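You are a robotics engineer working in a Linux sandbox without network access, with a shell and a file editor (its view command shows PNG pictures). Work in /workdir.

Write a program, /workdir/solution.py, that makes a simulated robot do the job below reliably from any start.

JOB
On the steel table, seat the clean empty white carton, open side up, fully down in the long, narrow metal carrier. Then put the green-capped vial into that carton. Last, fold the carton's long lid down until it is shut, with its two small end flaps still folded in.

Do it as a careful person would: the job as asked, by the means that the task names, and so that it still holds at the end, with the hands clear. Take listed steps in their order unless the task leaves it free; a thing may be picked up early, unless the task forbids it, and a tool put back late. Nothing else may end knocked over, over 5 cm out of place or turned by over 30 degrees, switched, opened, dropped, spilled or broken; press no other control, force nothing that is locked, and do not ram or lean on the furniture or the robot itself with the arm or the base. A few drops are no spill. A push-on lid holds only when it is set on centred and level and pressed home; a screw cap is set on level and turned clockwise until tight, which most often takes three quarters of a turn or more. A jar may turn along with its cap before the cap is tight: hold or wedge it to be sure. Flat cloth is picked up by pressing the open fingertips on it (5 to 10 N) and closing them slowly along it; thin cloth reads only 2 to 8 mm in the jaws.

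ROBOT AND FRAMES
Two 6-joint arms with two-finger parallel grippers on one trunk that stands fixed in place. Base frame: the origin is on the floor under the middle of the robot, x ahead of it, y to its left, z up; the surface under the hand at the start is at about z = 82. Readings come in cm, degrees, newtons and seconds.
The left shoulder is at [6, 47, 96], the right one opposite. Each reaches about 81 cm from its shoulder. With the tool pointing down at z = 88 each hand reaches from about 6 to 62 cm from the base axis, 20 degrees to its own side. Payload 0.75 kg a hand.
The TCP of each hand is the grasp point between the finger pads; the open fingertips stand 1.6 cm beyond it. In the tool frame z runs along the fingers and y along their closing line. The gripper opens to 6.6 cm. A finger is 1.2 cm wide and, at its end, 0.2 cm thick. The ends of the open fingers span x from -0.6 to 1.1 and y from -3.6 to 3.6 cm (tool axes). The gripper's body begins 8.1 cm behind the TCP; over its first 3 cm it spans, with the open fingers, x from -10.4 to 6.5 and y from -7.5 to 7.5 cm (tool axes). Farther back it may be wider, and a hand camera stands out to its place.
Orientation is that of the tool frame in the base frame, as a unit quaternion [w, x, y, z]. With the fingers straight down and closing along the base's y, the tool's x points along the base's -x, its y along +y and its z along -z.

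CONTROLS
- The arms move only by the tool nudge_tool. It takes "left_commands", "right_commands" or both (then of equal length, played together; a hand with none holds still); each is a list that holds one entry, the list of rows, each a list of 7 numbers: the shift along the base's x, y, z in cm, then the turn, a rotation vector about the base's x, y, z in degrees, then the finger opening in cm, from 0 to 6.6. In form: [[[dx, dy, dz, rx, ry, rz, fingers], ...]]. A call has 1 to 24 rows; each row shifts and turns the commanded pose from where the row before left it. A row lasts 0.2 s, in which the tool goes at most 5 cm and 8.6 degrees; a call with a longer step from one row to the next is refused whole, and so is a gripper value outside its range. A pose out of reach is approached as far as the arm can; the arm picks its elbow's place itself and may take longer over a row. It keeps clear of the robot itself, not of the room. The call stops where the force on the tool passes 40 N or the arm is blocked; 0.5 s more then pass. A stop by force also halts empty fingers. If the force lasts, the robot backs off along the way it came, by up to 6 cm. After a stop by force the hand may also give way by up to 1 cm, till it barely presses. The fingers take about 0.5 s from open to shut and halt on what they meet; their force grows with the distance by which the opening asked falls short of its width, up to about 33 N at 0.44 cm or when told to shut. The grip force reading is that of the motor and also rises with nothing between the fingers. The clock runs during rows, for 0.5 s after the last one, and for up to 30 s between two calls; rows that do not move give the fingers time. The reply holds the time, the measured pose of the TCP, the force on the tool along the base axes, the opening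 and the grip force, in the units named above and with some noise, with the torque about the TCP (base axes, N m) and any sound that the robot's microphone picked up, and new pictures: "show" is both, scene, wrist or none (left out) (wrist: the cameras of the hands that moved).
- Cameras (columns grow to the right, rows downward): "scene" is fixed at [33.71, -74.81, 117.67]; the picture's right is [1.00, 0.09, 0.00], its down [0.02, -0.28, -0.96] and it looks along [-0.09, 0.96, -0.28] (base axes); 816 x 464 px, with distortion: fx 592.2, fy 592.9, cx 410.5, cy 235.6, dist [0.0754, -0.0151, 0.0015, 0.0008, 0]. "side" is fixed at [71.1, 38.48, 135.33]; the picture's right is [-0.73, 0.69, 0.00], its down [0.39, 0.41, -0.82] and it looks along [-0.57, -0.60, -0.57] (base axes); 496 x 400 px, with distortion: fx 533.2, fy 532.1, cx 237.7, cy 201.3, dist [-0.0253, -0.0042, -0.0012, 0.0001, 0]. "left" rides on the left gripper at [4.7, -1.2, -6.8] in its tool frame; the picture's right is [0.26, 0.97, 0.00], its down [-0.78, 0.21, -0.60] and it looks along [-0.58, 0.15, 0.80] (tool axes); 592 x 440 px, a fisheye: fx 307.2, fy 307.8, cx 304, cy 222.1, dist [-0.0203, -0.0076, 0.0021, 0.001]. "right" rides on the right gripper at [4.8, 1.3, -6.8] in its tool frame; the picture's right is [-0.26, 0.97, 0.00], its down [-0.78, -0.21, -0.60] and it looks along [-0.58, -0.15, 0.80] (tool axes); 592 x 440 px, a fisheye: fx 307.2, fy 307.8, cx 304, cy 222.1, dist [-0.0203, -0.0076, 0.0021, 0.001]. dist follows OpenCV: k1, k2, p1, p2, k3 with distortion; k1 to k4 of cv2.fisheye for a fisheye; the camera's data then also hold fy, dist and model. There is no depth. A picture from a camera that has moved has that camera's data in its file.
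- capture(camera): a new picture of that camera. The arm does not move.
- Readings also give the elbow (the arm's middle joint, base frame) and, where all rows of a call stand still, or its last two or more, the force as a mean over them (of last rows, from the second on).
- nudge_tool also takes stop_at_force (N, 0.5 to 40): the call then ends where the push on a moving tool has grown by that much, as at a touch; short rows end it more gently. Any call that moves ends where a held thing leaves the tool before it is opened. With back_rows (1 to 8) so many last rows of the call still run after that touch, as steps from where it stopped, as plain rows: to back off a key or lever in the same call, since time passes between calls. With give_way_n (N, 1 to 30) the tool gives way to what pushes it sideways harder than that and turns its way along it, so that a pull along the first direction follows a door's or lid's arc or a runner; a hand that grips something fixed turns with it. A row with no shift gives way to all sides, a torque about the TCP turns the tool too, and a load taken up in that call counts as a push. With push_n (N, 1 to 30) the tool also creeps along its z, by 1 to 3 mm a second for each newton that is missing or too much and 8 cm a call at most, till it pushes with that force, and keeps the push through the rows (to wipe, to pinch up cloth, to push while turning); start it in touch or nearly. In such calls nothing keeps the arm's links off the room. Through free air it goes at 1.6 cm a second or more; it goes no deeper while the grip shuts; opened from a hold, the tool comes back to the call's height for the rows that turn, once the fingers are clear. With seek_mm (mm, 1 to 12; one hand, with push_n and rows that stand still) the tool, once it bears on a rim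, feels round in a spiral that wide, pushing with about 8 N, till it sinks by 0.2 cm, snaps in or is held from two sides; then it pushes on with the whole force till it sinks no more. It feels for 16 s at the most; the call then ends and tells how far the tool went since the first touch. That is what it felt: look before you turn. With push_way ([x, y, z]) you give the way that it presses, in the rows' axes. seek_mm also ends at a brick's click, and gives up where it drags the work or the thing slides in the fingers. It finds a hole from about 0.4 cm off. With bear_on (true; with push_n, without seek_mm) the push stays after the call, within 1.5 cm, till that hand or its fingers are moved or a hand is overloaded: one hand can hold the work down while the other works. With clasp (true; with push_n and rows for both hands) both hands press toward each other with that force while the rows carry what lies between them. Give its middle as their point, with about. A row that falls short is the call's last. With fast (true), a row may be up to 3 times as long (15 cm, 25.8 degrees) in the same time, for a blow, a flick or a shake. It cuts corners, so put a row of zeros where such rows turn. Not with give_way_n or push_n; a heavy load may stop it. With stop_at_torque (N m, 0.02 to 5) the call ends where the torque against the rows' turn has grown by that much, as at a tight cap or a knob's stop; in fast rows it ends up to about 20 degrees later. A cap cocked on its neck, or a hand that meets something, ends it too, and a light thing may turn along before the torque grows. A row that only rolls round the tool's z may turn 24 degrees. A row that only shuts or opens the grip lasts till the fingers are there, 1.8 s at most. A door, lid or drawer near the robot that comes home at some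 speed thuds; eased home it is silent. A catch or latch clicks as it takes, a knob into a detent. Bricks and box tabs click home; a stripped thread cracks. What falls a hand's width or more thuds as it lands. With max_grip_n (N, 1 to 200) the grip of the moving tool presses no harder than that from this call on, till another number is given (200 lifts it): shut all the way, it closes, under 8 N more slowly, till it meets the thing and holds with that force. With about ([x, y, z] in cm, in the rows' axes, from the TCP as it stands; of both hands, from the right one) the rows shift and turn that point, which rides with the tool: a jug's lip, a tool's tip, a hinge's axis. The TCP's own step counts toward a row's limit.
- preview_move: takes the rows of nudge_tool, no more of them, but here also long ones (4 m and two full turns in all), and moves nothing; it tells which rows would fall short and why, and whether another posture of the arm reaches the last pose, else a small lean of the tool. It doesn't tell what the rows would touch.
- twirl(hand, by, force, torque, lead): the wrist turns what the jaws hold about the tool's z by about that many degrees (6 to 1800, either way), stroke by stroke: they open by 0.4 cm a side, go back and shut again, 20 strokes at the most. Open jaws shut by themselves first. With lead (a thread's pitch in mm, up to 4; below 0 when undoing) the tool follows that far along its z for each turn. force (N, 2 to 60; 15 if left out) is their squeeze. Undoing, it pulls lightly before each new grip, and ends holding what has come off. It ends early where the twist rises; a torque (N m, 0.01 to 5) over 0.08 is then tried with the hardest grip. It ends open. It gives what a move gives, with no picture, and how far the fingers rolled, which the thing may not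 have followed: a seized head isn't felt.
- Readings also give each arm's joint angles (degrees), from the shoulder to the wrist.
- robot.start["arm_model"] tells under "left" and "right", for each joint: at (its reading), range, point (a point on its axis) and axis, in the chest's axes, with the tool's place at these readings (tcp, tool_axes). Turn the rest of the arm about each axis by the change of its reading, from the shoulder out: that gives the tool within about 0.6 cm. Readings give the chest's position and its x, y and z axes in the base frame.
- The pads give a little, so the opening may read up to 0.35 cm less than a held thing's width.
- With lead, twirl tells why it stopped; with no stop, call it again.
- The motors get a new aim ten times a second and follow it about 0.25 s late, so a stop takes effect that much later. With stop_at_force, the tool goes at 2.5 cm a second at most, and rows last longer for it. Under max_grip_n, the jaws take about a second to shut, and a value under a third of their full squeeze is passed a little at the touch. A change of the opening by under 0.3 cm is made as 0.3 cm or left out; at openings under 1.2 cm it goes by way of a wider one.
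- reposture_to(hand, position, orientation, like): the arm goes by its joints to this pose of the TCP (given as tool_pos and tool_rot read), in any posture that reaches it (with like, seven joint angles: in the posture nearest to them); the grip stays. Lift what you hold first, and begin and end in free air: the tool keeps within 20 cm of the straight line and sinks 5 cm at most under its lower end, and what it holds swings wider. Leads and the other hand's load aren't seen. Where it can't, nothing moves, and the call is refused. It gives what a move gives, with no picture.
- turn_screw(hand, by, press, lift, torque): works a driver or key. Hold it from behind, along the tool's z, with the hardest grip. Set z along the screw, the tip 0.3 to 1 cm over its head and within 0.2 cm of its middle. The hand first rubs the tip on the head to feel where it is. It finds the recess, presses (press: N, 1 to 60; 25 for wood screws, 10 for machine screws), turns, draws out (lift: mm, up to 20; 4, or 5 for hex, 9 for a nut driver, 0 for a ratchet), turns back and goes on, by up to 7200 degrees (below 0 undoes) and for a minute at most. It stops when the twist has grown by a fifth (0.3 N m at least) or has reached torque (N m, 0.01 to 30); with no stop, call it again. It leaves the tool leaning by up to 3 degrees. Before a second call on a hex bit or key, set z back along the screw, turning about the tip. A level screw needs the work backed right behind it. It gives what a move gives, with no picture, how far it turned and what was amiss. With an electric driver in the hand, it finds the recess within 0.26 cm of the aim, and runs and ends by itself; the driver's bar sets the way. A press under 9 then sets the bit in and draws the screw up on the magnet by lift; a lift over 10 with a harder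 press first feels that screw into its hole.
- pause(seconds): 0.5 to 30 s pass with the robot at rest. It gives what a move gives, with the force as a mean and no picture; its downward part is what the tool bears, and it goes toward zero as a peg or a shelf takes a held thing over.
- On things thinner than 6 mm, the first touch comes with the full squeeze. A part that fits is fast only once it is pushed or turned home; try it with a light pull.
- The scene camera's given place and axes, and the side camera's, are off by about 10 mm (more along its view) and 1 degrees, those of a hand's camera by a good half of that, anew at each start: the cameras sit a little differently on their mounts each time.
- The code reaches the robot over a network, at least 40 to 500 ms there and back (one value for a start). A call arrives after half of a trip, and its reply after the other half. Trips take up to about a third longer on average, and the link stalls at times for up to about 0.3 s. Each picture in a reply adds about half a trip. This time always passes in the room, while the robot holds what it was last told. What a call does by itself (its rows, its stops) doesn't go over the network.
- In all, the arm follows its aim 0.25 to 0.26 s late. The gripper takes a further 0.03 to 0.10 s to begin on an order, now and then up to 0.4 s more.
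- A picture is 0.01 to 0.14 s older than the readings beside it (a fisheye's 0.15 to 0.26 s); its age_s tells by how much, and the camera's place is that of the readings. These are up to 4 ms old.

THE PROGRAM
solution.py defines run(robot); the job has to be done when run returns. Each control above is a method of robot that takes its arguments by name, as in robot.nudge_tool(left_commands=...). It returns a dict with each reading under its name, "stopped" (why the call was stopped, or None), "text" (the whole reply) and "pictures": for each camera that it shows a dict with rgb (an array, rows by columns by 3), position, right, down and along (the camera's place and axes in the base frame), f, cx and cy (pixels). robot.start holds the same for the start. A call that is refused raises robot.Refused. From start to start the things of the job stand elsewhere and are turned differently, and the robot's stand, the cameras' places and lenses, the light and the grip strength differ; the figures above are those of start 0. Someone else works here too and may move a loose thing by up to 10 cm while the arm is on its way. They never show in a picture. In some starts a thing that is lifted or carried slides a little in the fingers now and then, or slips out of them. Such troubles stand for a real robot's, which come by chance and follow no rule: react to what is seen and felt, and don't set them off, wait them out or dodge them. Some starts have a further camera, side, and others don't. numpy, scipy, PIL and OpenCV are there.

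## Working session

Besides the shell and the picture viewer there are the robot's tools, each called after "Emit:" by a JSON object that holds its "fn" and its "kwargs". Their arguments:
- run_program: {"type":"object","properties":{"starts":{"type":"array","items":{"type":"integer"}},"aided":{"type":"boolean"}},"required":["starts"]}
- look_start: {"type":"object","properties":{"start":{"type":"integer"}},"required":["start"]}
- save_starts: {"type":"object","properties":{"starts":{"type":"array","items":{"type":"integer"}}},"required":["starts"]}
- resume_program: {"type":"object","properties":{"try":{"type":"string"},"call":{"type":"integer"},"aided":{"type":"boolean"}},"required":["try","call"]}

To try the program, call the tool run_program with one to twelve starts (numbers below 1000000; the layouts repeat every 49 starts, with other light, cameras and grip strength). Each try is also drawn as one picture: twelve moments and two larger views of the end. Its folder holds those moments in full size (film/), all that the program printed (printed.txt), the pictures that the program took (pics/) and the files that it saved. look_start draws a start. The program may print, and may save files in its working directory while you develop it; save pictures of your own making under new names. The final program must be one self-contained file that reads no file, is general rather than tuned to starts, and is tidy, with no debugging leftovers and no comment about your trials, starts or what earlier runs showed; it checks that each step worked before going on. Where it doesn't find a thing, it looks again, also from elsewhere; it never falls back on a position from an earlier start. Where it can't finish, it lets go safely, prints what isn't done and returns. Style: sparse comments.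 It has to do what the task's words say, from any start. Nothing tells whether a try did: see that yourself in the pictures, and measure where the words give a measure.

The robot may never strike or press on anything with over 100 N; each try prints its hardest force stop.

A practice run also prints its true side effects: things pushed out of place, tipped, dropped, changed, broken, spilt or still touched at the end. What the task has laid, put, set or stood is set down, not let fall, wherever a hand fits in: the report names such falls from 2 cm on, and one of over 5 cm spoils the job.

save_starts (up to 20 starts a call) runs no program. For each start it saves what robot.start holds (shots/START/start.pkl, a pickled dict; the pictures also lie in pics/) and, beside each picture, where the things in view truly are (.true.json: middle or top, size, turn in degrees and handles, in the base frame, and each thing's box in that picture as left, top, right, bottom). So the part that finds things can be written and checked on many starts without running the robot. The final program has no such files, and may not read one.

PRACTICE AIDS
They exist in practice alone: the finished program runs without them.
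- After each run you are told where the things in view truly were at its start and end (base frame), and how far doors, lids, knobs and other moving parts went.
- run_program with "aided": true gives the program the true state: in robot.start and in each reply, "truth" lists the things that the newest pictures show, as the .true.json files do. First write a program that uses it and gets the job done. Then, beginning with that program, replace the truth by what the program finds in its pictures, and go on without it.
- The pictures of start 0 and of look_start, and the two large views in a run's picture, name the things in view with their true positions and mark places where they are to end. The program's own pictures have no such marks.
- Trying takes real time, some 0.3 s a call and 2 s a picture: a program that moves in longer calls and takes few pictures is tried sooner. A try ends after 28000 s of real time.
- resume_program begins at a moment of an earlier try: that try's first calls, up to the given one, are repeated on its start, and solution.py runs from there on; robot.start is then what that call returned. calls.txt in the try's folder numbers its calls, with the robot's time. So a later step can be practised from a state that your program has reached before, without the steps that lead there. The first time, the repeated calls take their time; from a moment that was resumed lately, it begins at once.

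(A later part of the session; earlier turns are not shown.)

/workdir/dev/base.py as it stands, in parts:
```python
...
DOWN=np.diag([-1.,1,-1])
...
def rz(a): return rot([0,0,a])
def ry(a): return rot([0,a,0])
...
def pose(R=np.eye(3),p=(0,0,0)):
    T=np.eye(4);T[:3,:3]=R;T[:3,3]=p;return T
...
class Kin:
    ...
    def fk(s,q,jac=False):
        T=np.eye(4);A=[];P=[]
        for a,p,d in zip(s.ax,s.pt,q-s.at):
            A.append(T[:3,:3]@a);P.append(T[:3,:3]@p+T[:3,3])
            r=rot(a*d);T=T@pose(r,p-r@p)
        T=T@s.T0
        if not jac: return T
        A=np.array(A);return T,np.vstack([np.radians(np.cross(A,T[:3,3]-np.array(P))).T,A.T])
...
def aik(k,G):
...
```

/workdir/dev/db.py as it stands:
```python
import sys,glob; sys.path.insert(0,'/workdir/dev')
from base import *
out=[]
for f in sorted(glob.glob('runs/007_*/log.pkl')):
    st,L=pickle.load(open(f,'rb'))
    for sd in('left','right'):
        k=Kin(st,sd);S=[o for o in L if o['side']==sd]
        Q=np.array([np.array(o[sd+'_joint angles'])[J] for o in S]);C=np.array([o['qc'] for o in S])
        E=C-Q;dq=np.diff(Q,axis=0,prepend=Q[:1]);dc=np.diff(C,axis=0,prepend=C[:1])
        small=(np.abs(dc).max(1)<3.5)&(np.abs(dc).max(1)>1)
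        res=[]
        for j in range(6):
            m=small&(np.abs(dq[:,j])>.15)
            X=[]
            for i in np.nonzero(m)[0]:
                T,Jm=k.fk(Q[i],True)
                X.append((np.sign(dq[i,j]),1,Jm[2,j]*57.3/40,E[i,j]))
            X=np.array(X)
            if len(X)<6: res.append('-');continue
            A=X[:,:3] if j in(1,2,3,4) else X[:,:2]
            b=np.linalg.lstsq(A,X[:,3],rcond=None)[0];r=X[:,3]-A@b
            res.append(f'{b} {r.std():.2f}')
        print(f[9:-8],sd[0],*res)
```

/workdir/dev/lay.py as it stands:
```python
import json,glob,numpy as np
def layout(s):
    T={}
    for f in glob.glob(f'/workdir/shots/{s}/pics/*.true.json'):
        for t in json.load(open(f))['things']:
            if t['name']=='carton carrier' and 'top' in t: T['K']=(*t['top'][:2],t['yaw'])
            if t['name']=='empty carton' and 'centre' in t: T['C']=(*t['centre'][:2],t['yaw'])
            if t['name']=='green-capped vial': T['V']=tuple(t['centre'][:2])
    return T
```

Emit:
{"fn": "run_program", "kwargs": {"starts": [1,2,24], "aided": true}}

```text
start 1: the program ran to its end; ended at 136 s after 81 calls; force stops 2, the hardest at 40 N; side effects: none; picture: runs/008_start1/film.png
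truly, at the start (base frame, cm): empty carton middle [41.4, 12.5, 84.0], turned -24.0 degrees; carton carrier top [46.0, 1.4, 82.4], turned -89.0 degrees; green-capped vial middle [28.9, -13.8, 83.7], turned -90.0 degrees; empty carton top [41.4, 12.5, 82.2], turned -24.0 degrees; carton lid middle [44.2, 11.2, 87.6], turned to 130.3 degrees (shut 0.0, open 165.0); front dust flap middle [44.5, 22.0, 87.3], turned to 112.0 degrees (shut 0.0, open 150.0); rear dust flap middle [43.3, 16.6, 86.1], turned to -0.0 degrees (shut 0.0, open 150.0); carton lid middle [51.1, 19.5, 87.7], turned to 125.0 degrees (shut 0.0, open 165.0); flip-off cap middle [28.9, -13.8, 85.6], turned -90.0 degrees; packed vial middle [46.5, 23.0, 84.1], turned 153.0 degrees; packed vial middle [46.7, 21.3, 84.1], turned -75.0 degrees; front dust flap middle [39.6, 8.4, 86.1], turned to -0.0 degrees (shut 0.0, open 150.0); packed vial middle [48.6, 23.2, 84.1], turned 81.0 degrees; packed vial middle [48.8, 21.5, 84.1], turned -37.0 degrees; packed vial middle [50.8, 23.3, 84.1], turned 39.0 degrees; packed vial middle [50.9, 21.6, 84.1], turned 126.0 degrees
truly, at the end (base frame, cm): empty carton middle [41.4, 12.5, 84.0], turned -24.0 degrees; carton carrier top [46.0, 1.4, 82.4], turned -89.0 degrees; green-capped vial middle [28.9, -13.8, 83.7], turned -90.0 degrees; empty carton top [41.4, 12.5, 82.2], turned -24.0 degrees; carton lid middle [44.2, 11.2, 87.6], turned to 130.3 degrees (shut 0.0, open 165.0); front dust flap middle [45.5, 56.1, 87.3], turned to 112.0 degrees (shut 0.0, open 150.0); sample box lid middle [50.7, 45.0, 86.8], turned to -0.0 degrees (shut 0.0, open 115.0); lidded sample box middle [50.9, 45.0, 84.3], turned -94.0 degrees; front dust flap middle [44.5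, 22.0, 87.3], turned to 112.0 degrees (shut 0.0, open 150.0); carton lid middle [51.9, 53.2, 87.7], turned to 125.0 degrees (shut 0.0, open 165.0); packed vial middle [46.5, 23.0, 84.1], turned 153.0 degrees; reject tray middle [51.9, -38.5, 84.2], turned -93.0 degrees; capless vial middle [52.9, -39.8, 84.1], turned -40.0 degrees; packed vial middle [46.7, 21.3, 84.1], turned -75.0 degrees; packed vial middle [48.6, 23.2, 84.1], turned 81.0 degrees; oil-stained carton middle [51.9, 56.2, 84.0], turned -90.0 degrees
truly, parts that move: carton lid turns from 0 (shut) to 165 (open) degrees: 130.3 at the start, 130.3 to 130.3 on the way, 130.3 at the end; front dust flap turns from 0 (shut) to 150 (open) degrees: 112 at the start, 112 to 112 on the way, 112 at the end; rear dust flap turns from 0 (shut) to 150 (open) degrees: -0 at the start, -0 to -0 on the way, -0 at the end; carton lid turns from 0 (shut) to 165 (open) degrees: 125 at the start, 125 to 125 on the way, 125 at the end; front dust flap turns from 0 (shut) to 150 (open) degrees: -0 at the start, -0 to -0 on the way, -0 at the end; tool drawer slides from 0 (shut) to 300 (open) mm: 0 at the start, 0 to 0 on the way, 0 at the end; front dust flap turns from 0 (shut) to 150 (open) degrees: 112 at the start, 112 to 112 on the way, 112 at the end; sample box lid turns from 0 (shut) to 115 (open) degrees: -0 at the start, -0 to -0 on the way, -0 at the end
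-q [ 0.22 -0.8   0.08  0.   -0.65 -0.23] err [ 0.05  0.32 -0.89] F [-21.8, 27.5, -6.0] op 6.61 
 left 14.8 q [ 43.4  -9.7 130.4  -4.   41.4 -92.3] qc-q [-1.84 -3.94 -4.93  5.23  8.8  -6.67] err [ 0.21  0.14 -4.12] F [9.6, -10.7, 1.1] op 6.61 
 left 21.3 q [  54.2    6.2  112.4   -3.    39.3 -111. ] qc-q [-0.56 -1.76 -6.46  3.98  9.31 -5.18] err [ 0.09  0.69 -4.02] F [-7.7, 12.6, 0.0] op 6.61 
 left 29.7 q [ 43.4  32.8  68.3  -2.4  72.4 -16.8] qc-q [-0.65 -3.52 -1.8   2.48  1.86 -2.  ] err [-0.03  0.3  -4.16] F [-18.0, 16.7, -4.4] op 6.61 
 left 36.6 q [ 47.9  -5.2 123.6  -0.1  56.7  21.2] qc-q [ 0.89 -6.6  -1.63 -0.09  3.16 -0.28] err [ 0.36  0.29 -4.3 ] F [11.2, -10.8, 0.0] op 6.61 
 left 43.6 q [ 60.9  30.7  72.6  -2.3  67.5 -16.5] qc-q [-0.23 -3.46 -1.93  2.42  1.62 -2.74] err [ 0.27  0.59 -4.17] F [-10.3, 20.3, -3.7] op 6.61 
 left 52.3 q [  51.1   45.7   51.9    1.    51.4 -167.1] qc-q [  0.34   2.87 -14.6   -0.82  13.68  -0.21] err [-0.14  0.4  -4.54] F [-17.9, 21.7, -0.5] op 6.61 
 left 60.2 q [ 64.   34.9  66.5  -3.4  80.9 -53.8] qc-q [-0.72 -4.18 -3.8   3.39  4.7  -1.97] err [ 0.48  0.35 -5.66] F [12.2, -21.9, -0.4] op 6.61 
park left 68.7 q [ 13.2 -20.9 114.7  -0.6  90.7  13.8] qc-q [-0.4  -4.2  -3.97  0.61  3.71 -1.04] err [ 0.67 -0.12 -3.75] F [11.5, -4.6, 3.9] op 6.61 
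 right 74.0 q [  50.    36.3   59.3   -0.2   62.2 -119.4] qc-q [-0.04 -0.65 -0.61  0.79  0.45 -1.03] err [ 0.07 -0.18 -1.07] F [-6.4, -7.3, 1.7] op 6.61 
 right 84.0 q [44.1 26.9 74.8  0.2 70.2 63.6] qc-q [ 0.08 -3.32  0.96 -0.48 -0.51  0.37] err [ 0.14  0.2  -2.38] F [15.7, 15.3, -0.2] op 6.61 
 right 90.9 q [ 65.   42.9  45.1   0.5  76.7 145.5] qc-q [ 0.36 -0.32 -1.45 -0.72  1.04  0.45] err [ 0.1  -0.13 -1.06] F [-11.7, -25.5, -6.3] op 6.61 
 right 98.0 q [56.3 21.8 81.1  0.7 77.8 79.2] qc-q [ 0.33 -3.02  0.76 -0.72 -0.42  0.  ] err [ 0.11  0.14 -2.  ] F [10.8, 17.2, 0.9] op 6.61 
 right 105.1 q [ 55.5  46.6  39.9   0.3  73.4 142.3] qc-q [ 0.17 -0.3  -1.52 -0.62  0.9   0.27] err [-0.16 -0.09 -1.26] F [-15.5, -24.4, -3.2] op 6.61 
 right 117.6 q [  35.6   24.9   77.3   -0.2   68.7 -138.3] qc-q [-0.15 -2.56 -0.23  0.42  0.87 -0.57] err [ 0.16  0.17 -2.33] F [17.6, 13.4, 1.0] op 6.61 
 right 128.8 q [ 49.8  -2.6 116.9   0.   49.   76.3] qc-q [ 0.61 -2.43  0.37 -1.09 -0.2   0.95] err [ 0.19 -0.02 -1.36] F [6.6, 8.1, -2.7] op 6.61 
park right 135.7 q [ 13.6 -23.1 111.3   0.   94.4  13.7] qc-q [-0.8  -2.02 -0.56  0.01  0.03 -0.94] err [ 0.18  0.35 -1.05] F [0.6, 1.0, -8.1] op 6.61

start 2: the program ran to its end; ended at 156 s after 88 calls; force stops 0; side effects: none; picture: runs/008_start2/film.png
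truly, at the start (base frame, cm): empty carton middle [50.2, 14.9, 84.0], turned 16.0 degrees; carton carrier top [39.7, -4.3, 82.4], turned 167.0 degrees; green-capped vial middle [39.4, -18.8, 83.7], turned -90.0 degrees; empty carton top [50.2, 14.9, 82.2], turned 16.0 degrees; carton lid middle [53.2, 15.8, 87.6], turned to 130.3 degrees (shut 0.0, open 165.0); carton carrier middle [39.7, -4.3, 83.8], turned 167.0 degrees; flip-off cap middle [39.4, -18.8, 85.6], turned -90.0 degrees; rear dust flap middle [49.0, 19.2, 86.1], turned to -0.0 degrees (shut 0.0, open 150.0); front dust flap middle [51.5, 10.6, 86.1], turned to -0.0 degrees (shut 0.0, open 150.0); front dust flap middle [55.0, 17.0, 87.3], turned to 112.0 degrees (shut 0.0, open 150.0); tool drawer middle [33.7, -16.8, 70.0], slid to 0.0 (shut 0.0, open 30.0); packed vial middle [57.0, 18.0, 84.1], turned 153.0 degrees; packed vial middle [57.2, 16.3, 84.1], turned -75.0 degrees; carton lid middle [61.6, 14.5, 87.7], turned to 125.0 degrees (shut 0.0, open 165.0); packed vial middle [59.1, 18.2, 84.1], turned 81.0 degrees; packed vial middle [59.3, 16.5, 84.1], turned -37.0 degrees
truly, at the end (base frame, cm): empty carton middle [50.2, 14.9, 84.0], turned 16.0 degrees; carton carrier top [39.7, -4.3, 82.4], turned 167.0 degrees; green-capped vial middle [39.4, -18.8, 83.7], turned -90.0 degrees; empty carton top [50.2, 14.9, 82.2], turned 16.0 degrees; carton lid middle [53.2, 15.8, 87.6], turned to 130.3 degrees (shut 0.0, open 165.0); start button middle [50.7, -55.5, 88.2], slid to -0.0 (shut 0.0, open 0.4); flip-off cap middle [39.4, -18.8, 85.6], turned -90.0 degrees; front dust flap middle [56.0, 51.1, 87.3], turned to 112.0 degrees (shut 0.0, open 150.0); stop button middle [50.7, -62.4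, 88.2], slid to -0.0 (shut 0.0, open 0.4); rear dust flap middle [49.0, 19.2, 86.1], turned to -0.0 degrees (shut 0.0, open 150.0); power switch middle [58.7, -55.5, 88.8], turned to 90.0 degrees (shut 0.0, open 90.0); kitchen scale tare button middle [37.4, 74.5, 87.9], slid to -0.0 (shut 0.0, open 0.2); sample box lid middle [61.2, 40.0, 86.8], turned to -0.0 degrees (shut 0.0, open 115.0); carton lid middle [62.4, 48.2, 87.7], turned to 125.0 degrees (shut 0.0, open 165.0); lidded sample box middle [61.4, 40.0, 84.3], turned -94.0 degrees; carton drawer middle [33.7, 26.4, 70.0], slid to 0.0 (shut 0.0, open 30.0)
truly, parts that move: carton lid turns from 0 (shut) to 165 (open) degrees: 130.3 at the start, 130.3 to 130.3 on the way, 130.3 at the end; rear dust flap turns from 0 (shut) to 150 (open) degrees: -0 at the start, -0 to -0 on the way, -0 at the end; front dust flap turns from 0 (shut) to 150 (open) degrees: -0 at the start, -0 to -0 on the way, -0 at the end; front dust flap turns from 0 (shut) to 150 (open) degrees: 112 at the start, 112 to 112 on the way, 112 at the end; tool drawer slides from 0 (shut) to 300 (open) mm: 0 at the start, 0 to 0 on the way, 0 at the end; carton lid turns from 0 (shut) to 165 (open) degrees: 125 at the start, 125 to 125 on the way, 125 at the end; start button slides from 0 (shut) to 4 (open) mm: -0 at the start, -0 to -0 on the way, -0 at the end; stop button slides from 0 (shut) to 4 (open) mm: -0 at the start, -0 to -0 on the way, -0 at the end
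    0.4   68.  -123.5] qc-q [-0.14 -2.66  0.22 -0.06 -0.38 -0.29] err [-0.13 -0.05 -2.31] F [13.4, -19.3, 2.1] op 6.6 
 left 25.5 q [57.6 31.7 62.9  0.  81.3 75. ] qc-q [ 0.2  -0.48 -0.76 -0.09  0.35  0.44] err [ 0.04  0.27 -0.85] F [-8.5, 14.5, -3.4] op 6.6 
 left 35.8 q [  45.9   31.4   66.9    0.2   70.  -125.9] qc-q [-0.08 -2.24 -0.12  0.13  0.05 -0.06] err [-0.09 -0.01 -2.26] F [14.9, -15.8, 2.1] op 6.6 
 left 42.8 q [ 50.1  11.2  97.9   0.5  60.3 -66.5] qc-q [ 0.43 -2.17 -0.04 -0.04 -0.16  0.43] err [ 0.15  0.21 -1.72] F [12.1, -13.8, 1.9] op 6.6 
 left 54.9 q [ 41.5  26.8  74.7  -0.2  56.8 158.9] qc-q [-0.14 -0.06 -1.42 -0.08  0.14  0.08] err [-0.51  0.27 -0.95] F [-14.4, 12.8, -1.6] op 6.6 
 left 64.0 q [ 50.8 -18.8 132.2  -0.9  50.2  28.4] qc-q [-0.31 -1.33  0.02  0.29 -0.23 -1.21] err [-0.1  -0.01 -0.66] F [9.2, -10.7, 1.9] op 6.6 
 left 71.2 q [52.3 24.3 78.4 -0.7 59.5 60. ] qc-q [-0.01 -0.32 -0.71  0.17 -0.14  0.01] err [-0.25  0.28 -0.82] F [-10.8, 17.1, -4.1] op 6.6 
park left 79.6 q [ 13.4 -24.1 111.1  -0.1  93.6  13.2] qc-q [-0.57 -1.04 -0.32  0.11  0.81 -0.42] err [ 0.31 -0.29 -0.53] F [11.5, -3.4, 5.1] op 6.6 
 right 82.3 q [ 54.  -20.5 135.    0.5  42.7 -12.1] qc-q [ 0.12  0.15 -0.21 -0.09 -0.1  -0.04] err [-0.03 -0.15 -0.06] F [2.0, 0.9, 7.5] op 6.6 
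 right 91.1 q [  54.4    9.5   96.5    0.2   67.7 -140.1] qc-q [ 0.15 -0.12 -0.88 -0.04  0.27  0.05] err [-0.13 -0.33 -0.58] F [-8.9, -13.4, -5.0] op 6.6 
 right 98.5 q [  54.6   52.    30.2    0.1   75.1 -155.1] qc-q [-0.06 -0.53 -0.56  0.16 -0.25  0.03] err [-0.15 -0.17 -0.98] F [-21.2, -28.8, -7.5] op 6.6 
 right 112.2 q [ 52.8  11.4  95.2   0.1  74.3 143.9] qc-q [-0.05 -2.04  0.19 -0.09 -0.1   0.22] err [-0.02  0.07 -1.38] F [10.7, 15.1, 1.8] op 6.6 
 right 123.6 q [ 46.6  10.   97.5   0.5  58.3 -64.9] qc-q [-0.1  -0.43  0.22  0.04 -0.57 -0.04] err [-0.1  -0.01 -0.22] F [2.7, 4.2, 5.8] op 6.6 
 right 131.7 q [  59.7   41.2   46.2   -0.1   84.4 -158.2] qc-q [ 0.09 -0.23 -1.06  0.18  0.44 -0.38] err [ 0.02 -0.24 -0.84] F [-14.9, -27.3, -7.9] op 6.6 
 right 140.5 q [ 50.8  43.1  45.7   0.3  74.3 -46.7] qc-q [-0.11 -0.54 -0.09  0.03 -0.43  0.36] err [-0.17 -0.09 -0.66] F [-1.3, -1.0, 3.3] op 6.6 
 right 147.3 q [ 66.1  26.4  76.6   0.3  65.  -37.3] qc-q [ 0.27 -2.54  0.09 -0.02 -0.51  0.11] err [ 0.13 -0.26 -2.31] F [10.9, 21.6, 2.2] op 6.6 
park right 156.1 q [ 13.1 -23.8 110.4   0.   94.2  12.5] qc-q [-0.3  -1.35  0.37  0.02  0.21  0.25] err [ 0.45  0.2  -0.33] F [11.4, 2.8, 5.1] op 6.6

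start 24: the program ran to its end; ended at 136 s after 77 calls; force stops 0; side effects: none; picture: runs/008_start24/film.png
truly, at the start (base frame, cm): empty carton middle [39.0, 1.6, 84.0], turned 78.0 degrees; carton carrier top [30.6, -10.4, 82.4], turned 69.0 degrees; green-capped vial middle [31.1, -18.8, 83.7], turned -90.0 degrees; empty carton top [39.0, 1.6, 82.2], turned 78.0 degrees; carton lid middle [39.6, 4.6, 87.6], turned to 130.3 degrees (shut 0.0, open 165.0); flip-off cap middle [31.1, -18.8, 85.6], turned -90.0 degrees; rear dust flap middle [34.6, 2.6, 86.1], turned to -0.0 degrees (shut 0.0, open 150.0); carton carrier middle [30.6, -10.4, 83.8], turned 69.0 degrees; front dust flap middle [46.7, 17.0, 87.3], turned to 112.0 degrees (shut 0.0, open 150.0); front dust flap middle [43.4, 0.7, 86.1], turned to -0.0 degrees (shut 0.0, open 150.0); packed vial middle [48.9, 16.3, 84.1], turned -75.0 degrees; packed vial middle [48.7, 18.0, 84.1], turned 153.0 degrees; carton lid middle [53.3, 14.5, 87.7], turned to 125.0 degrees (shut 0.0, open 165.0); packed vial middle [51.0, 16.5, 84.1], turned -37.0 degrees; packed vial middle [50.8, 18.2, 84.1], turned 81.0 degrees; packed vial middle [53.1, 16.6, 84.1], turned 126.0 degrees
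truly, at the end (base frame, cm): empty carton middle [39.0, 1.6, 84.0], turned 78.0 degrees; carton carrier top [30.6, -10.4, 82.4], turned 69.0 degrees; green-capped vial middle [31.1, -18.8, 83.7], turned -90.0 degrees; empty carton top [39.0, 1.6, 82.2], turned 78.0 degrees; carton lid middle [39.6, 4.6, 87.6], turned to 130.3 degrees (shut 0.0, open 165.0); front dust flap middle [47.7, 51.1, 87.3], turned to 112.0 degrees (shut 0.0, open 150.0); flip-off cap middle [31.1, -18.8, 85.6], turned -90.0 degrees; start button middle [50.7, -55.5, 88.2], slid to -0.0 (shut 0.0, open 0.4); sample box lid middle [52.9, 40.0, 86.8], turned to -0.0 degrees (shut 0.0, open 115.0); carton lid middle [54.1, 48.2, 87.7], turned to 125.0 degrees (shut 0.0, open 165.0); lidded sample box middle [53.1, 40.0, 84.3], turned -94.0 degrees; reject tray middle [54.0, -43.5, 84.2], turned -93.0 degrees; capless vial middle [55.0, -44.8, 84.1], turned -40.0 degrees; stop button middle [50.7, -62.4, 88.2], slid to -0.0 (shut 0.0, open 0.4); oil-stained carton middle [54.1, 51.2, 84.0], turned -90.0 degrees; vial rack middle [54.1, -32.5, 82.9], turned -90.0 degrees
truly, parts that move: carton lid turns from 0 (shut) to 165 (open) degrees: 130.3 at the start, 130.3 to 130.3 on the way, 130.3 at the end; rear dust flap turns from 0 (shut) to 150 (open) degrees: -0 at the start, -0 to -0 on the way, -0 at the end; front dust flap turns from 0 (shut) to 150 (open) degrees: 112 at the start, 112 to 112 on the way, 112 at the end; front dust flap turns from 0 (shut) to 150 (open) degrees: -0 at the start, -0 to -0 on the way, -0 at the end; carton lid turns from 0 (shut) to 165 (open) degrees: 125 at the start, 125 to 125 on the way, 125 at the end; front dust flap turns from 0 (shut) to 150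 (open) degrees: 112 at the start, 112 to 112 on the way, 112 at the end; tool drawer slides from 0 (shut) to 300 (open) mm: 0 at the start, 0 to 0 on the way, 0 at the end; carton drawer slides from 0 (shut) to 300 (open) mm: 0 at the start, 0 to 0 on the way, 0 at the end
.9]
sync left 2.9 q [48.7  2.4 85.5  0.  93.4 48.6] qc-q [-0.34 -1.93  0.19  0.03  0.46 -0.27] err [ 0.26 -0.6  -1.16] F [9.1, -13.1, 5.4] op 6.6 
 left 6.6 q [ 37.3  19.6  81.8   0.   72.7 145.2] qc-q [-0.05 -0.23 -0.67 -0.11 -0.24  0.41] err [-0.37  0.16 -0.6 ] F [-12.2, 8.3, -2.1] op 6.6 
 left 16.7 q [61.1 37.2 55.2 -0.1 75.9 -3.5] qc-q [ 0.04 -0.46 -0.6   0.12 -0.2  -0.33] err [-0.06  0.27 -0.83] F [-11.9, 21.5, -4.4] op 6.6 
 left 24.7 q [ 38.2  -3.1 119.4  -1.5  41.9  69.3] qc-q [-0.17 -1.71  0.1  -0.   -0.55  0.18] err [-0.15 -0.01 -1.15] F [13.0, -10.7, 0.0] op 6.6 
 left 32.5 q [ 56.   47.7  37.7  -0.5  73.5 137.9] qc-q [ 0.28  0.08 -1.63  0.13  0.61  0.44] err [ 0.09  0.39 -0.96] F [-19.0, 27.7, -7.6] op 6.6 
 left 44.1 q [ 59.7  43.5  46.    0.1  86.4 -56.9] qc-q [ 0.21 -2.93  0.2   0.02 -0.15 -0.31] err [ 0.15  0.07 -2.84] F [18.3, -29.2, 2.5] op 6.6 
 left 53.2 q [ 56.2   4.8 104.2  -0.1  68.9  61. ] qc-q [-0.09 -1.87 -0.01 -0.01 -0.    0.07] err [-0.06 -0.06 -1.3 ] F [8.3, -15.3, 1.6] op 6.6 
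 left 59.6 q [59.8 17.9 87.1 -0.5 59.2 89. ] qc-q [ 0.15  0.06 -1.17 -0.11 -0.09  0.41] err [-0.2   0.58 -0.72] F [-7.4, 15.3, -2.2] op 6.6 
park left 68.2 q [ 13.2 -23.5 110.3   0.   94.4  13.2] qc-q [-0.38 -1.62  0.48  0.01 -0.03 -0.42] err [ 0.42 -0.25 -0.4 ] F [11.8, -3.7, 6.3] op 6.6 
 right 73.4 q [  46.3    7.5   98.9    0.    71.5 -120.4] qc-q [ 0.13 -0.04 -0.84  0.07 -0.04 -0.37] err [-0.21 -0.39 -0.47] F [-10.0, -10.6, -2.6] op 6.6 
 right 86.7 q [ 54.7  21.3  79.1   0.   75.6 164.8] qc-q [ 0.22 -0.27 -0.71 -0.03 -0.07  0.48] err [-0.05 -0.35 -0.62] F [-4.6, -8.9, 0.9] op 6.6 
 right 98.8 q [ 47.3   7.9 103.7   0.6  52.8 -61.6] qc-q [-0.23 -2.2   0.39  0.12 -0.55 -0.24] err [-0.14  0.11 -1.53] F [11.6, 13.0, -0.1] op 6.6 
 right 107.6 q [54.1 33.6 62.3 -0.5 68.3 74.3] qc-q [ 0.06 -0.4  -0.8   0.05  0.02  0.2 ] err [-0.13 -0.31 -0.92] F [-12.7, -17.7, -2.5] op 6.6 
 right 114.9 q [ 50.3  -6.6 122.1  -1.1  44.5  86.8] qc-q [ 0.18 -1.84  0.05 -0.4  -0.17  0.61] err [-0.05 -0.05 -1.2 ] F [9.3, 10.5, 0.9] op 6.6 
 right 121.7 q [ 69.2  13.8  95.5  -1.2  48.8 111.5] qc-q [ 0.07 -0.56 -0.66  0.24  0.11  0.02] err [-0.   -0.3  -0.83] F [-4.4, -16.0, -3.0] op 6.6 
 right 128.8 q [45.2 12.1 95.6  0.  72.1 70.4] qc-q [-0.06 -2.07 -0.91 -0.06  0.19 -0.17] err [-0.32 -0.22 -1.9 ] F [-1.0, 1.0, -8.7] op 6.6 
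park right 136.2 q [ 13.4 -23.8 110.8  -0.2  94.   13.5] qc-q [-0.62 -1.33  0.01  0.21  0.36 -0.76] err [ 0.36  0.27 -0.53] F [10.6, 3.3, 6.4] op 6.6
```

```bash
cd /workdir; head -c 1500 runs/008_start1/printed.txt; echo; head -c 1200 runs/008_start2/printed.txt; sed -i "s/007_\*/008_*/" dev/db.py; python3 dev/db.py; python3 -c "
import pickle
st,L=pickle.load(open('runs/008_start1/log.pkl','rb'))
for i,o in enumerate(L):
    if o['stopped']: print(i,o['text'][:900])
"
```

```text
t: 2.0
left_tool_pos: [35.45, 22.24, 104.68]
left_tool_rot: [-0.004, 0.0, 1.0, 0.004]
left_ft_force: [0.3, -0.2, 0.8]
left_torque: [0.11, 0.04, 0.04]
left_opening: 6.61
left_grip_force: 0.1
left_joint angles: [40.0, 5.3, 0.0, 85.9, 0.0, 89.5, 40.0]
left_elbow: [12.7, 41.39, 125.31]
right_tool_pos: [28.19, -41.85, 107.62]
right_tool_rot: [-0.01, 0.002, 1.0, -0.003]
right_ft_force: [10.1, 3.5, 6.9]

sync right 2.0 q [ 13.1 -23.9 110.5  -0.1  94.7  13.2] qc-q [-0.29 -1.21  0.24  0.11 -0.28 -0.44] err [ 0.19  0.15 -0.38] F [10.1, 3.5, 6.9] op 6.61 
t: 3.0
left_tool_pos: [30.4, 19.82, 106.59]
left_tool_rot: [-0.011, 0.001, 1.0, 0.013]
left_ft_force: [6.4, -7.2, -0.8]
left_torque: [-0.22, -0.32, -0.05]
left_opening: 6.61
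left_grip_force: 0.0
left_joint angles: [48.1, 2.5, 0.0, 85.9, 0.0, 93.7, 47.9]
left_elbow: [10.81, 41.6, 125.69]
right_tool_pos: [28.15, -41.9, 107.57]
right_tool_rot: [-0.011, 0.002, 1.0, -0.004]
right_ft_force: [10.6, 3.0, 
sync left 3.0 q [48.1  2.5 85.9  0.  93.7 47.9] qc-q [ 0.25 -2.02 -0.26  0.03  0.2   0.41] err [ 0.4  -0.18 -1.41] F [6.4, -7.2, -0.8] op 6.61 
 left 5.7 q [51.3 50.4 31.8 -0.2 83.2 32.5] qc-q [ 0.22 -0.8   0.08  0.   -0.65 -0.23] err [ 0.05  0.32 -0.89] F [-21.8, 27.5, -6.0] op 6.61 
 left 14.8 q [ 43.4  -9.7 130.4  -4.   41.4 -92.3] qc-q [-1.84 -3.94 -4.93  5.23  8.8  -6.67] err [ 0.21  0.14 -4.12] F [9.6, -10.7, 1.1] op 6.61 
 left 21.3 q [  54.2    6.2  112.4   -3.    39.3 -111. ] qc-q [-0.56 -1.76 -6.46  3.98  9.31 -5.18] err [ 0.09  0.6
t: 1.9
left_tool_pos: [30.28, 18.44, 110.5]
left_tool_rot: [-0.004, 0.0, 1.0, 0.004]
left_ft_force: [-2.8, 1.5, -3.7]
left_torque: [-0.14, -0.18, 0.01]
left_opening: 6.6
left_grip_force: 0.1
left_joint angles: [49.6, 4.2, 0.0, 76.2, 0.1, 100.3, 49.6]
left_elbow: [11.3, 40.79, 125.5]
right_tool_pos: [28.2, -41.81, 107.6]
right_tool_rot: [-0.011, 0.001, 1.0, -0.003]
right_ft_force: [9.9, 3.6, 8.2]
r
sync right 1.9 q [ 13.1 -23.8 110.5   0.1  94.7  13.1] qc-q [-0.31 -1.34  0.27 -0.08 -0.29 -0.36] err [ 0.2   0.19 -0.4 ] F [9.9, 3.6, 8.2] op 6.6 
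t: 3.1
left_tool_pos: [30.18, 19.69, 106.92]
left_tool_rot: [-0.011, 0.0, 1.0, 0.011]
left_ft_force: [10.7, -13.4, 7.2]
left_torque: [0.34, 0.24, 0.0]
left_opening: 6.6
left_grip_force: 0.0
left_joint angles: [48.4, 2.2, 0.0, 85.6, 0.1, 94.0, 48.3]
left_elbow: [10.71, 41.7, 125.71]
right_tool_pos: [28.16, -41.86, 107.56]
right_tool_rot: [-0.012, 0.001, 1.0, -0.003]
right_ft_force: [9.7, 4.3, 7.5]

sync left 3.1 q [48.4  2.2 85.6  0.1 94.  48.3] qc-q [-0.02 -1.74  0.07 -0.06 -0.11  0.03] err [ 0.18 -0.31 -1.08] F [10.7, -13.4, 7.2] op 6.6 
 left 7.2 q [ 53.6  48.2  35.7   0.3  81.5 -75.3] qc-q [ 0.19 -0.58 -0.53  0.07 -0.28 -0.09] err [ 0.01  0start1 l [ 0.15 -0.33] 0.73 [ 0.92 -6.2  -2.1 ] 1.56 [ 0.48 20.75 30.27] 3.35 [   1.26    0.15 -145.66] 1.27 [  0.43   0.71 -39.45] 3.35 [ 0.25 -2.43] 2.12
start1 r [0.13 0.21] 0.26 [ 1.19 -1.77 -0.04] 0.30 [0.52 4.67 5.87] 0.41 [  0.44  -0.28 -26.23] 0.60 [ 0.29 -0.4  -5.98] 0.53 [0.21 0.1 ] 0.56
start2 l [ 0.14 -0.04] 0.11 [1.12 0.2  1.25] 0.23 [0.49 1.08 1.8 ] 0.17 [0.21 0.02 3.94] 0.15 [ 0.34 -0.   -0.19] 0.18 [ 0.19 -0.07] 0.17
start2 r [0.13 0.05] 0.09 [1.08 0.26 1.27] 0.22 [ 0.46 -0.32  0.04] 0.26 [0.18 0.03 2.31] 0.15 [ 0.4  -0.03  0.46] 0.19 [0.25 0.05] 0.18
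start24 l [ 0.2  -0.01] 0.10 [1.18 0.29 1.34] 0.20 [ 0.57 -1.33 -1.24] 0.26 [ 0.27 -0.05 -5.99] 0.14 [0.17 0.08 1.88] 0.20 [0.19 0.01] 0.17
start24 r [0.18 0.02] 0.08 [1.07 0.2  1.24] 0.19 [0.51 0.02 0.53] 0.15 [ 0.17 -0.05  4.1 ] 0.14 [ 0.27 -0.03 -0.52] 0.17 [0.19 0.03] 0.17
1 t: 7.1
left_tool_pos: [43.96, -1.76, 94.75]
left_tool_rot: [0.11, 0.192, 0.973, -0.072]
left_ft_force: [-15.1, 18.5, -5.5]
left_torque: [-0.2, -0.3, 0.02]
left_opening: 6.61
left_grip_force: 0.1
left_joint angles: [52.8, 50.0, 0.0, 33.7, -2.2, 81.3, 30.5]
left_elbow: [22.2, 25.6, 110.7]
right_tool_pos: [28.12, -41.95, 107.54]
right_tool_rot: [-0.011, 0.003, 1.0, -0.004]
right_ft_force: [-0.2, 0.5, 0.1]
right_torque: [0.02, -0.23, -0.01]
right_opening: 6.61
right_grip_force: 0.0
right_joint angles: [12.9, -24.0, 0.0, 110.8, 0.0, 94.6, 13.1]
right_elbow: [-0.61, -48.5, 125.8]
left joints allow a turn about the tool's z of: [200.0, -140.0]
chest position: [-0.01, 0.0, 96.0]
chest axes: [[1.0, 0.0, 0.0], [0.0, 1.0, 0.0], [0.0, 0.0, 1.0]]
stops so far: 1, the hardest at 40 N
stopped in row 2 (left hand): the force on the tool passed its limit at 40 N (the readings are from after the stop); th
3 t: 9.8
left_tool_pos: [44.16, -1.56, 92.85]
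left_tool_rot: [0.099, 0.187, 0.975, -0.063]
left_ft_force: [-18.3, 23.5, -6.7]
left_torque: [-0.3, -0.25, -0.01]
left_opening: 6.61
left_grip_force: 0.0
left_joint angles: [52.5, 51.9, 0.0, 33.4, -2.0, 81.4, 30.8]
left_elbow: [22.6, 25.4, 109.79]
right_tool_pos: [28.12, -41.96, 107.54]
right_tool_rot: [-0.011, 0.003, 1.0, -0.004]
right_ft_force: [-0.3, 0.9, -0.5]
right_torque: [0.06, -0.23, 0.0]
right_opening: 6.61
right_grip_force: 0.1
right_joint angles: [12.9, -24.0, 0.0, 110.8, 0.0, 94.6, 13.1]
right_elbow: [-0.61, -48.5, 125.8]
left joints allow a turn about the tool's z of: [200.0, -140.0]
chest position: [-0.01, 0.0, 96.0]
chest axes: [[1.0, 0.0, 0.0], [0.0, 1.0, 0.0], [0.0, 0.0, 1.0]]
stops so far: 2, the hardest at 40 N
stopped in row 2 (left hand): the force on the tool passed its limit at 40 N (the readings are from after the stop);
```

```bash
cd /workdir; cat > dev/reach2.py <<'E'
import sys; sys.path.insert(0,'/workdir/dev')
from base import *
from lay import layout
st=pickle.load(open('shots/0/start.pkl','rb'));K={s:Kin(st,s) for s in('left','right')}
print(K['left'].pt[1],K['left'].lim.tolist())
def elbow(k,G):
    q=aik(k,G);return 0 if q is None else q[2]
def grasp(flip,t,off): return pose(rz(90*flip)@ry(-t)@DOWN,[-1.85,off,3.7])
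for s in range(49):
    l=layout(s);C=pose(rz(l['C'][2]),[*l['C'][:2],82]);Kp=pose(rz(l['K'][2]),[*l['K'][:2],82.4])
    best=[]
    for sd,k in K.items():
        for flip in(1,-1):
            for t in range(-20,46,5):
                for off in(-1.2,0,1.2):
                    g=grasp(flip,t,off)
                    e1=min(elbow(k,pose(p=[0,0,h])@C@g) for h in(0,6))
                    for e in(0,180):
                        e2=min(elbow(k,pose(p=[0,0,h])@Kp@pose(rz(e))@g) for h in(0,6))
                        best.append((min(min(e1,e2),48)-abs(t)*.1,sd[0],t,round(e1),round(e2)))
    b=max(best)
    d=lambda p:[round(np.linalg.norm(np.array(p[:2])-k.pt[1][:2])) for k in K.values()]
    if b[0]<46.4 or min(d(l['K']))>60 or d(l['K'])[1]>63: print(s,b[1:],'C',l['C'],d(l['C']),'K',l['K'],d(l['K']),'V',d(l['V']))
E
python3 dev/reach2.py
```

```text
[ 6.   47.   96.01] [[-175.0, 175.0], [-104.0, 70.0], [2.0, 178.0], [-175.0, 175.0], [-105.0, 126.0], [-175.0, 175.0]]
0 ('r', 20, 54, 101) C (40.8, 5.3, -16.0) [54, 63] K (39.0, -13.7, 3.0) [69, 47] V [75, 33]
1 ('l', 15, 71, 49) C (41.4, 12.5, -24.0) [49, 69] K (46.0, 1.4, -89.0) [61, 63] V [65, 40]
2 ('l', 20, 82, 53) C (50.2, 14.9, 16.0) [55, 76] K (39.7, -4.3, 167.0) [61, 54] V [74, 44]
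7 ('l', 20, 60, 53) C (34.5, 4.6, -33.0) [51, 59] K (53.0, 5.8, 77.0) [63, 71] V [67, 43]
8 ('r', 0, 0, 77) C (49.9, 3.8, 24.0) [62, 67] K (47.4, -18.4, -19.0) [77, 50] V [74, 44]
11 ('r', 20, 49, 102) C (38.0, 5.5, 96.0) [52, 61] K (28.6, -6.3, -75.0) [58, 47] V [68, 33]
12 ('r', 35, 48, 92) C (31.2, 2.8, -104.0) [51, 56] K (48.9, -11.3, -17.0) [72, 56] V [78, 40]
14 ('r', 45, 45, 119) C (34.3, 14.3, -169.0) [43, 68] K (34.1, -6.6, 127.0) [61, 49] V [75, 33]
18 ('l', 45, 84, 45) C (53.2, 13.7, 4.0) [58, 77] K (48.0, -5.3, -104.0) [67, 59] V [76, 47]
19 ('l', 35, 80, 51) C (44.2, 23.7, -13.0) [45, 80] K (57.3, 3.9, 82.0) [67, 72] V [68, 46]
21 ('l', 35, 58, 49) C (41.8, 15.3, -4.0) [48, 72] K (40.7, -8.3, 75.0) [65, 52] V [78, 40]
23 ('r', 35, 53, 97) C (40.7, 5.1, -76.0) [54, 63] K (47.0, -10.2, 151.0) [70, 55] V [78, 39]
25 ('r', 45, 50, 85) C (29.8, 8.3, -142.0) [45, 60] K (44.5, -9.2, 5.0) [68, 54] V [72, 40]
26 ('r', 25, 52, 99) C (33.1, 10.7, -41.0) [45, 64] K (44.7, -16.3, -8.0) [74, 49] V [76, 36]
27 ('l', 20, 81, 53) C (39.6, 24.6, -167.0) [40, 79] K (40.4, -5.6, -163.0) [63, 54] V [70, 38]
28 ('l', 0, 53, 69) C (53.5, 16.4, -89.0) [57, 79] K (37.4, 8.8, -141.0) [49, 64] V [67, 43]
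31 ('l', 45, 94, 48) C (42.1, 6.4, -174.0) [54, 64] K (60.3, 2.7, 32.0) [70, 74] V [75, 46]
32 ('r', 0, 0, 0) C (48.9, 12.3, 100.0) [55, 73] K (55.1, 1.7, -80.0) [67, 69] V [76, 48]
33 ('l', 45, 113, 50) C (43.8, 19.8, -75.0) [47, 77] K (44.8, -4.1, 97.0) [64, 58] V [73, 43]
34 ('l', 20, 79, 48) C (34.1, 18.5, 59.0) [40, 71] K (35.8, -7.1, 80.0) [62, 50] V [73, 43]
35 ('r', 35, 53, 111) C (27.4, 17.0, 168.0) [37, 67] K (31.5, -6.9, -71.0) [60, 48] V [73, 28]
36 ('l', 20, 78, 52) C (34.9, 14.6, 112.0) [43, 68] K (46.8, 0.5, -96.0) [62, 63] V [78, 40]
38 ('l', 25, 113, 50) C (38.4, 16.1, -142.0) [45, 71] K (42.2, -2.1, 98.0) [61, 58] V [77, 38]
39 ('l', 45, 108, 38) C (37.2, 5.7, -125.0) [52, 61] K (30.5, -9.0, 102.0) [61, 45] V [68, 34]
40 ('l', 5, 96, 53) C (34.3, 11.6, 0.0) [45, 65] K (48.5, 8.2, -8.0) [58, 70] V [73, 43]
44 ('l', 25, 87, 52) C (30.1, 12.6, -83.0) [42, 64] K (30.0, -12.2, 169.0) [64, 42] V [68, 32]
45 ('l', 40, 106, 49) C (42.2, 9.8, 61.0) [52, 67] K (38.8, -8.3, 73.0) [64, 51] V [71, 40]
```

```bash
cd /workdir; cat > dev/db2.py <<'E'
import sys,glob; sys.path.insert(0,'/workdir/dev')
from base import *
X=[[] for _ in range(6)];FF=[]
for f in sorted(glob.glob('runs/008_*/log.pkl')):
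    st,L=pickle.load(open(f,'rb'))
    for sd in('left','right'):
        if 'start1/' in f: continue
        k=Kin(st,sd);S=[o for o in L if o['side']==sd]
        Q=np.array([np.array(o[sd+'_joint angles'])[J] for o in S]);C=np.array([o['qc'] for o in S])
        E=C-Q;dq=np.diff(Q,axis=0,prepend=Q[:1]);dc=np.diff(C,axis=0,prepend=C[:1])
        small=(np.abs(dc).max(1)<3.5)&(np.abs(dc).max(1)>1)
        for i in range(1,len(Q)):
            T,Jm=k.fk(Q[i],True);w=T[:3,3]-20*T[:3,2]
            for j in range(6):
                if abs(dq[i,j])>.15:
                    a=Jm[3:,j];lev=Jm[2,j]*57.3;lw=lev-np.cross(a,20*T[:3,2])[2]
                    X[j].append((np.sign(dq[i,j]),1,lw/40,(lev-lw)/20,np.sign(dq[i,j])*(not small[i]),np.cross(a,T[:3,0])[2],E[i,j]))
for j in range(6):
    x=np.array(X[j]);A=x[:,:-1];b=np.linalg.solve(A.T@A+.05*np.eye(6),A.T@x[:,-1]);r=x[:,-1]-A@b;print(j,len(x),b,r.std().round(2),r[x[:,4]!=0].std().round(2),A.mean(0))
E
python3 dev/db2.py; python3 - <<'E'
import json,glob
for s in (3,4,5,6,9,10): 
    import sys; sys.path.insert(0,'/workdir/dev')
    from lay import layout; print(s,layout(s))
E
```

```text
0 148 [ 0.16 -0.    0.    0.    0.    0.  ] 0.13 0.19 [0. 1. 0. 0. 0. 0.]
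1 146 [ 1.1   0.26  1.36  0.19 -0.06 -0.01] 0.22 0.24 [ 0.    1.   -1.08 -0.2  -0.01  0.02]
2 148 [ 0.51 -0.12  0.34  0.08  0.   -0.03] 0.24 0.26 [ 0.03  1.   -0.72 -0.2   0.03  0.01]
3 143 [ 0.22  0.    0.   -0.03 -0.21 -0.07] 0.15 0.14 [ 0.01  1.   -0.   -0.    0.01  0.04]
4 150 [ 0.3   0.01  0.    0.25 -0.1  -0.03] 0.23 0.26 [ 0.01  1.    0.   -0.2   0.01  0.02]
5 150 [ 0.21  0.   -0.    0.    0.1  -0.08] 0.2 0.25 [ 0.01  1.    0.   -0.    0.01  0.02]
3 {'C': (37.2, 13.8, -115.0), 'K': (37.2, -3.7, -131.0), 'V': (39.4, -18.8)}
4 {'C': (38.7, 20.2, 144.0), 'K': (41.8, 3.7, -43.0), 'V': (34.2, -13.8)}
5 {'C': (30.8, 15.4, -134.0), 'K': (38.6, -4.1, 9.0), 'V': (27.3, -13.8)}
6 {'C': (46.7, 18.4, -63.0), 'K': (40.5, -1.4, -145.0), 'V': (39.9, -18.8)}
9 {'C': (26.5, 13.9, -29.0), 'K': (38.3, 3.4, -95.0), 'V': (30.0, -18.8)}
10 {'C': (28.8, 17.0, 74.0), 'K': (39.3, 1.2, 16.0), 'V': (29.0, -13.8)}
```

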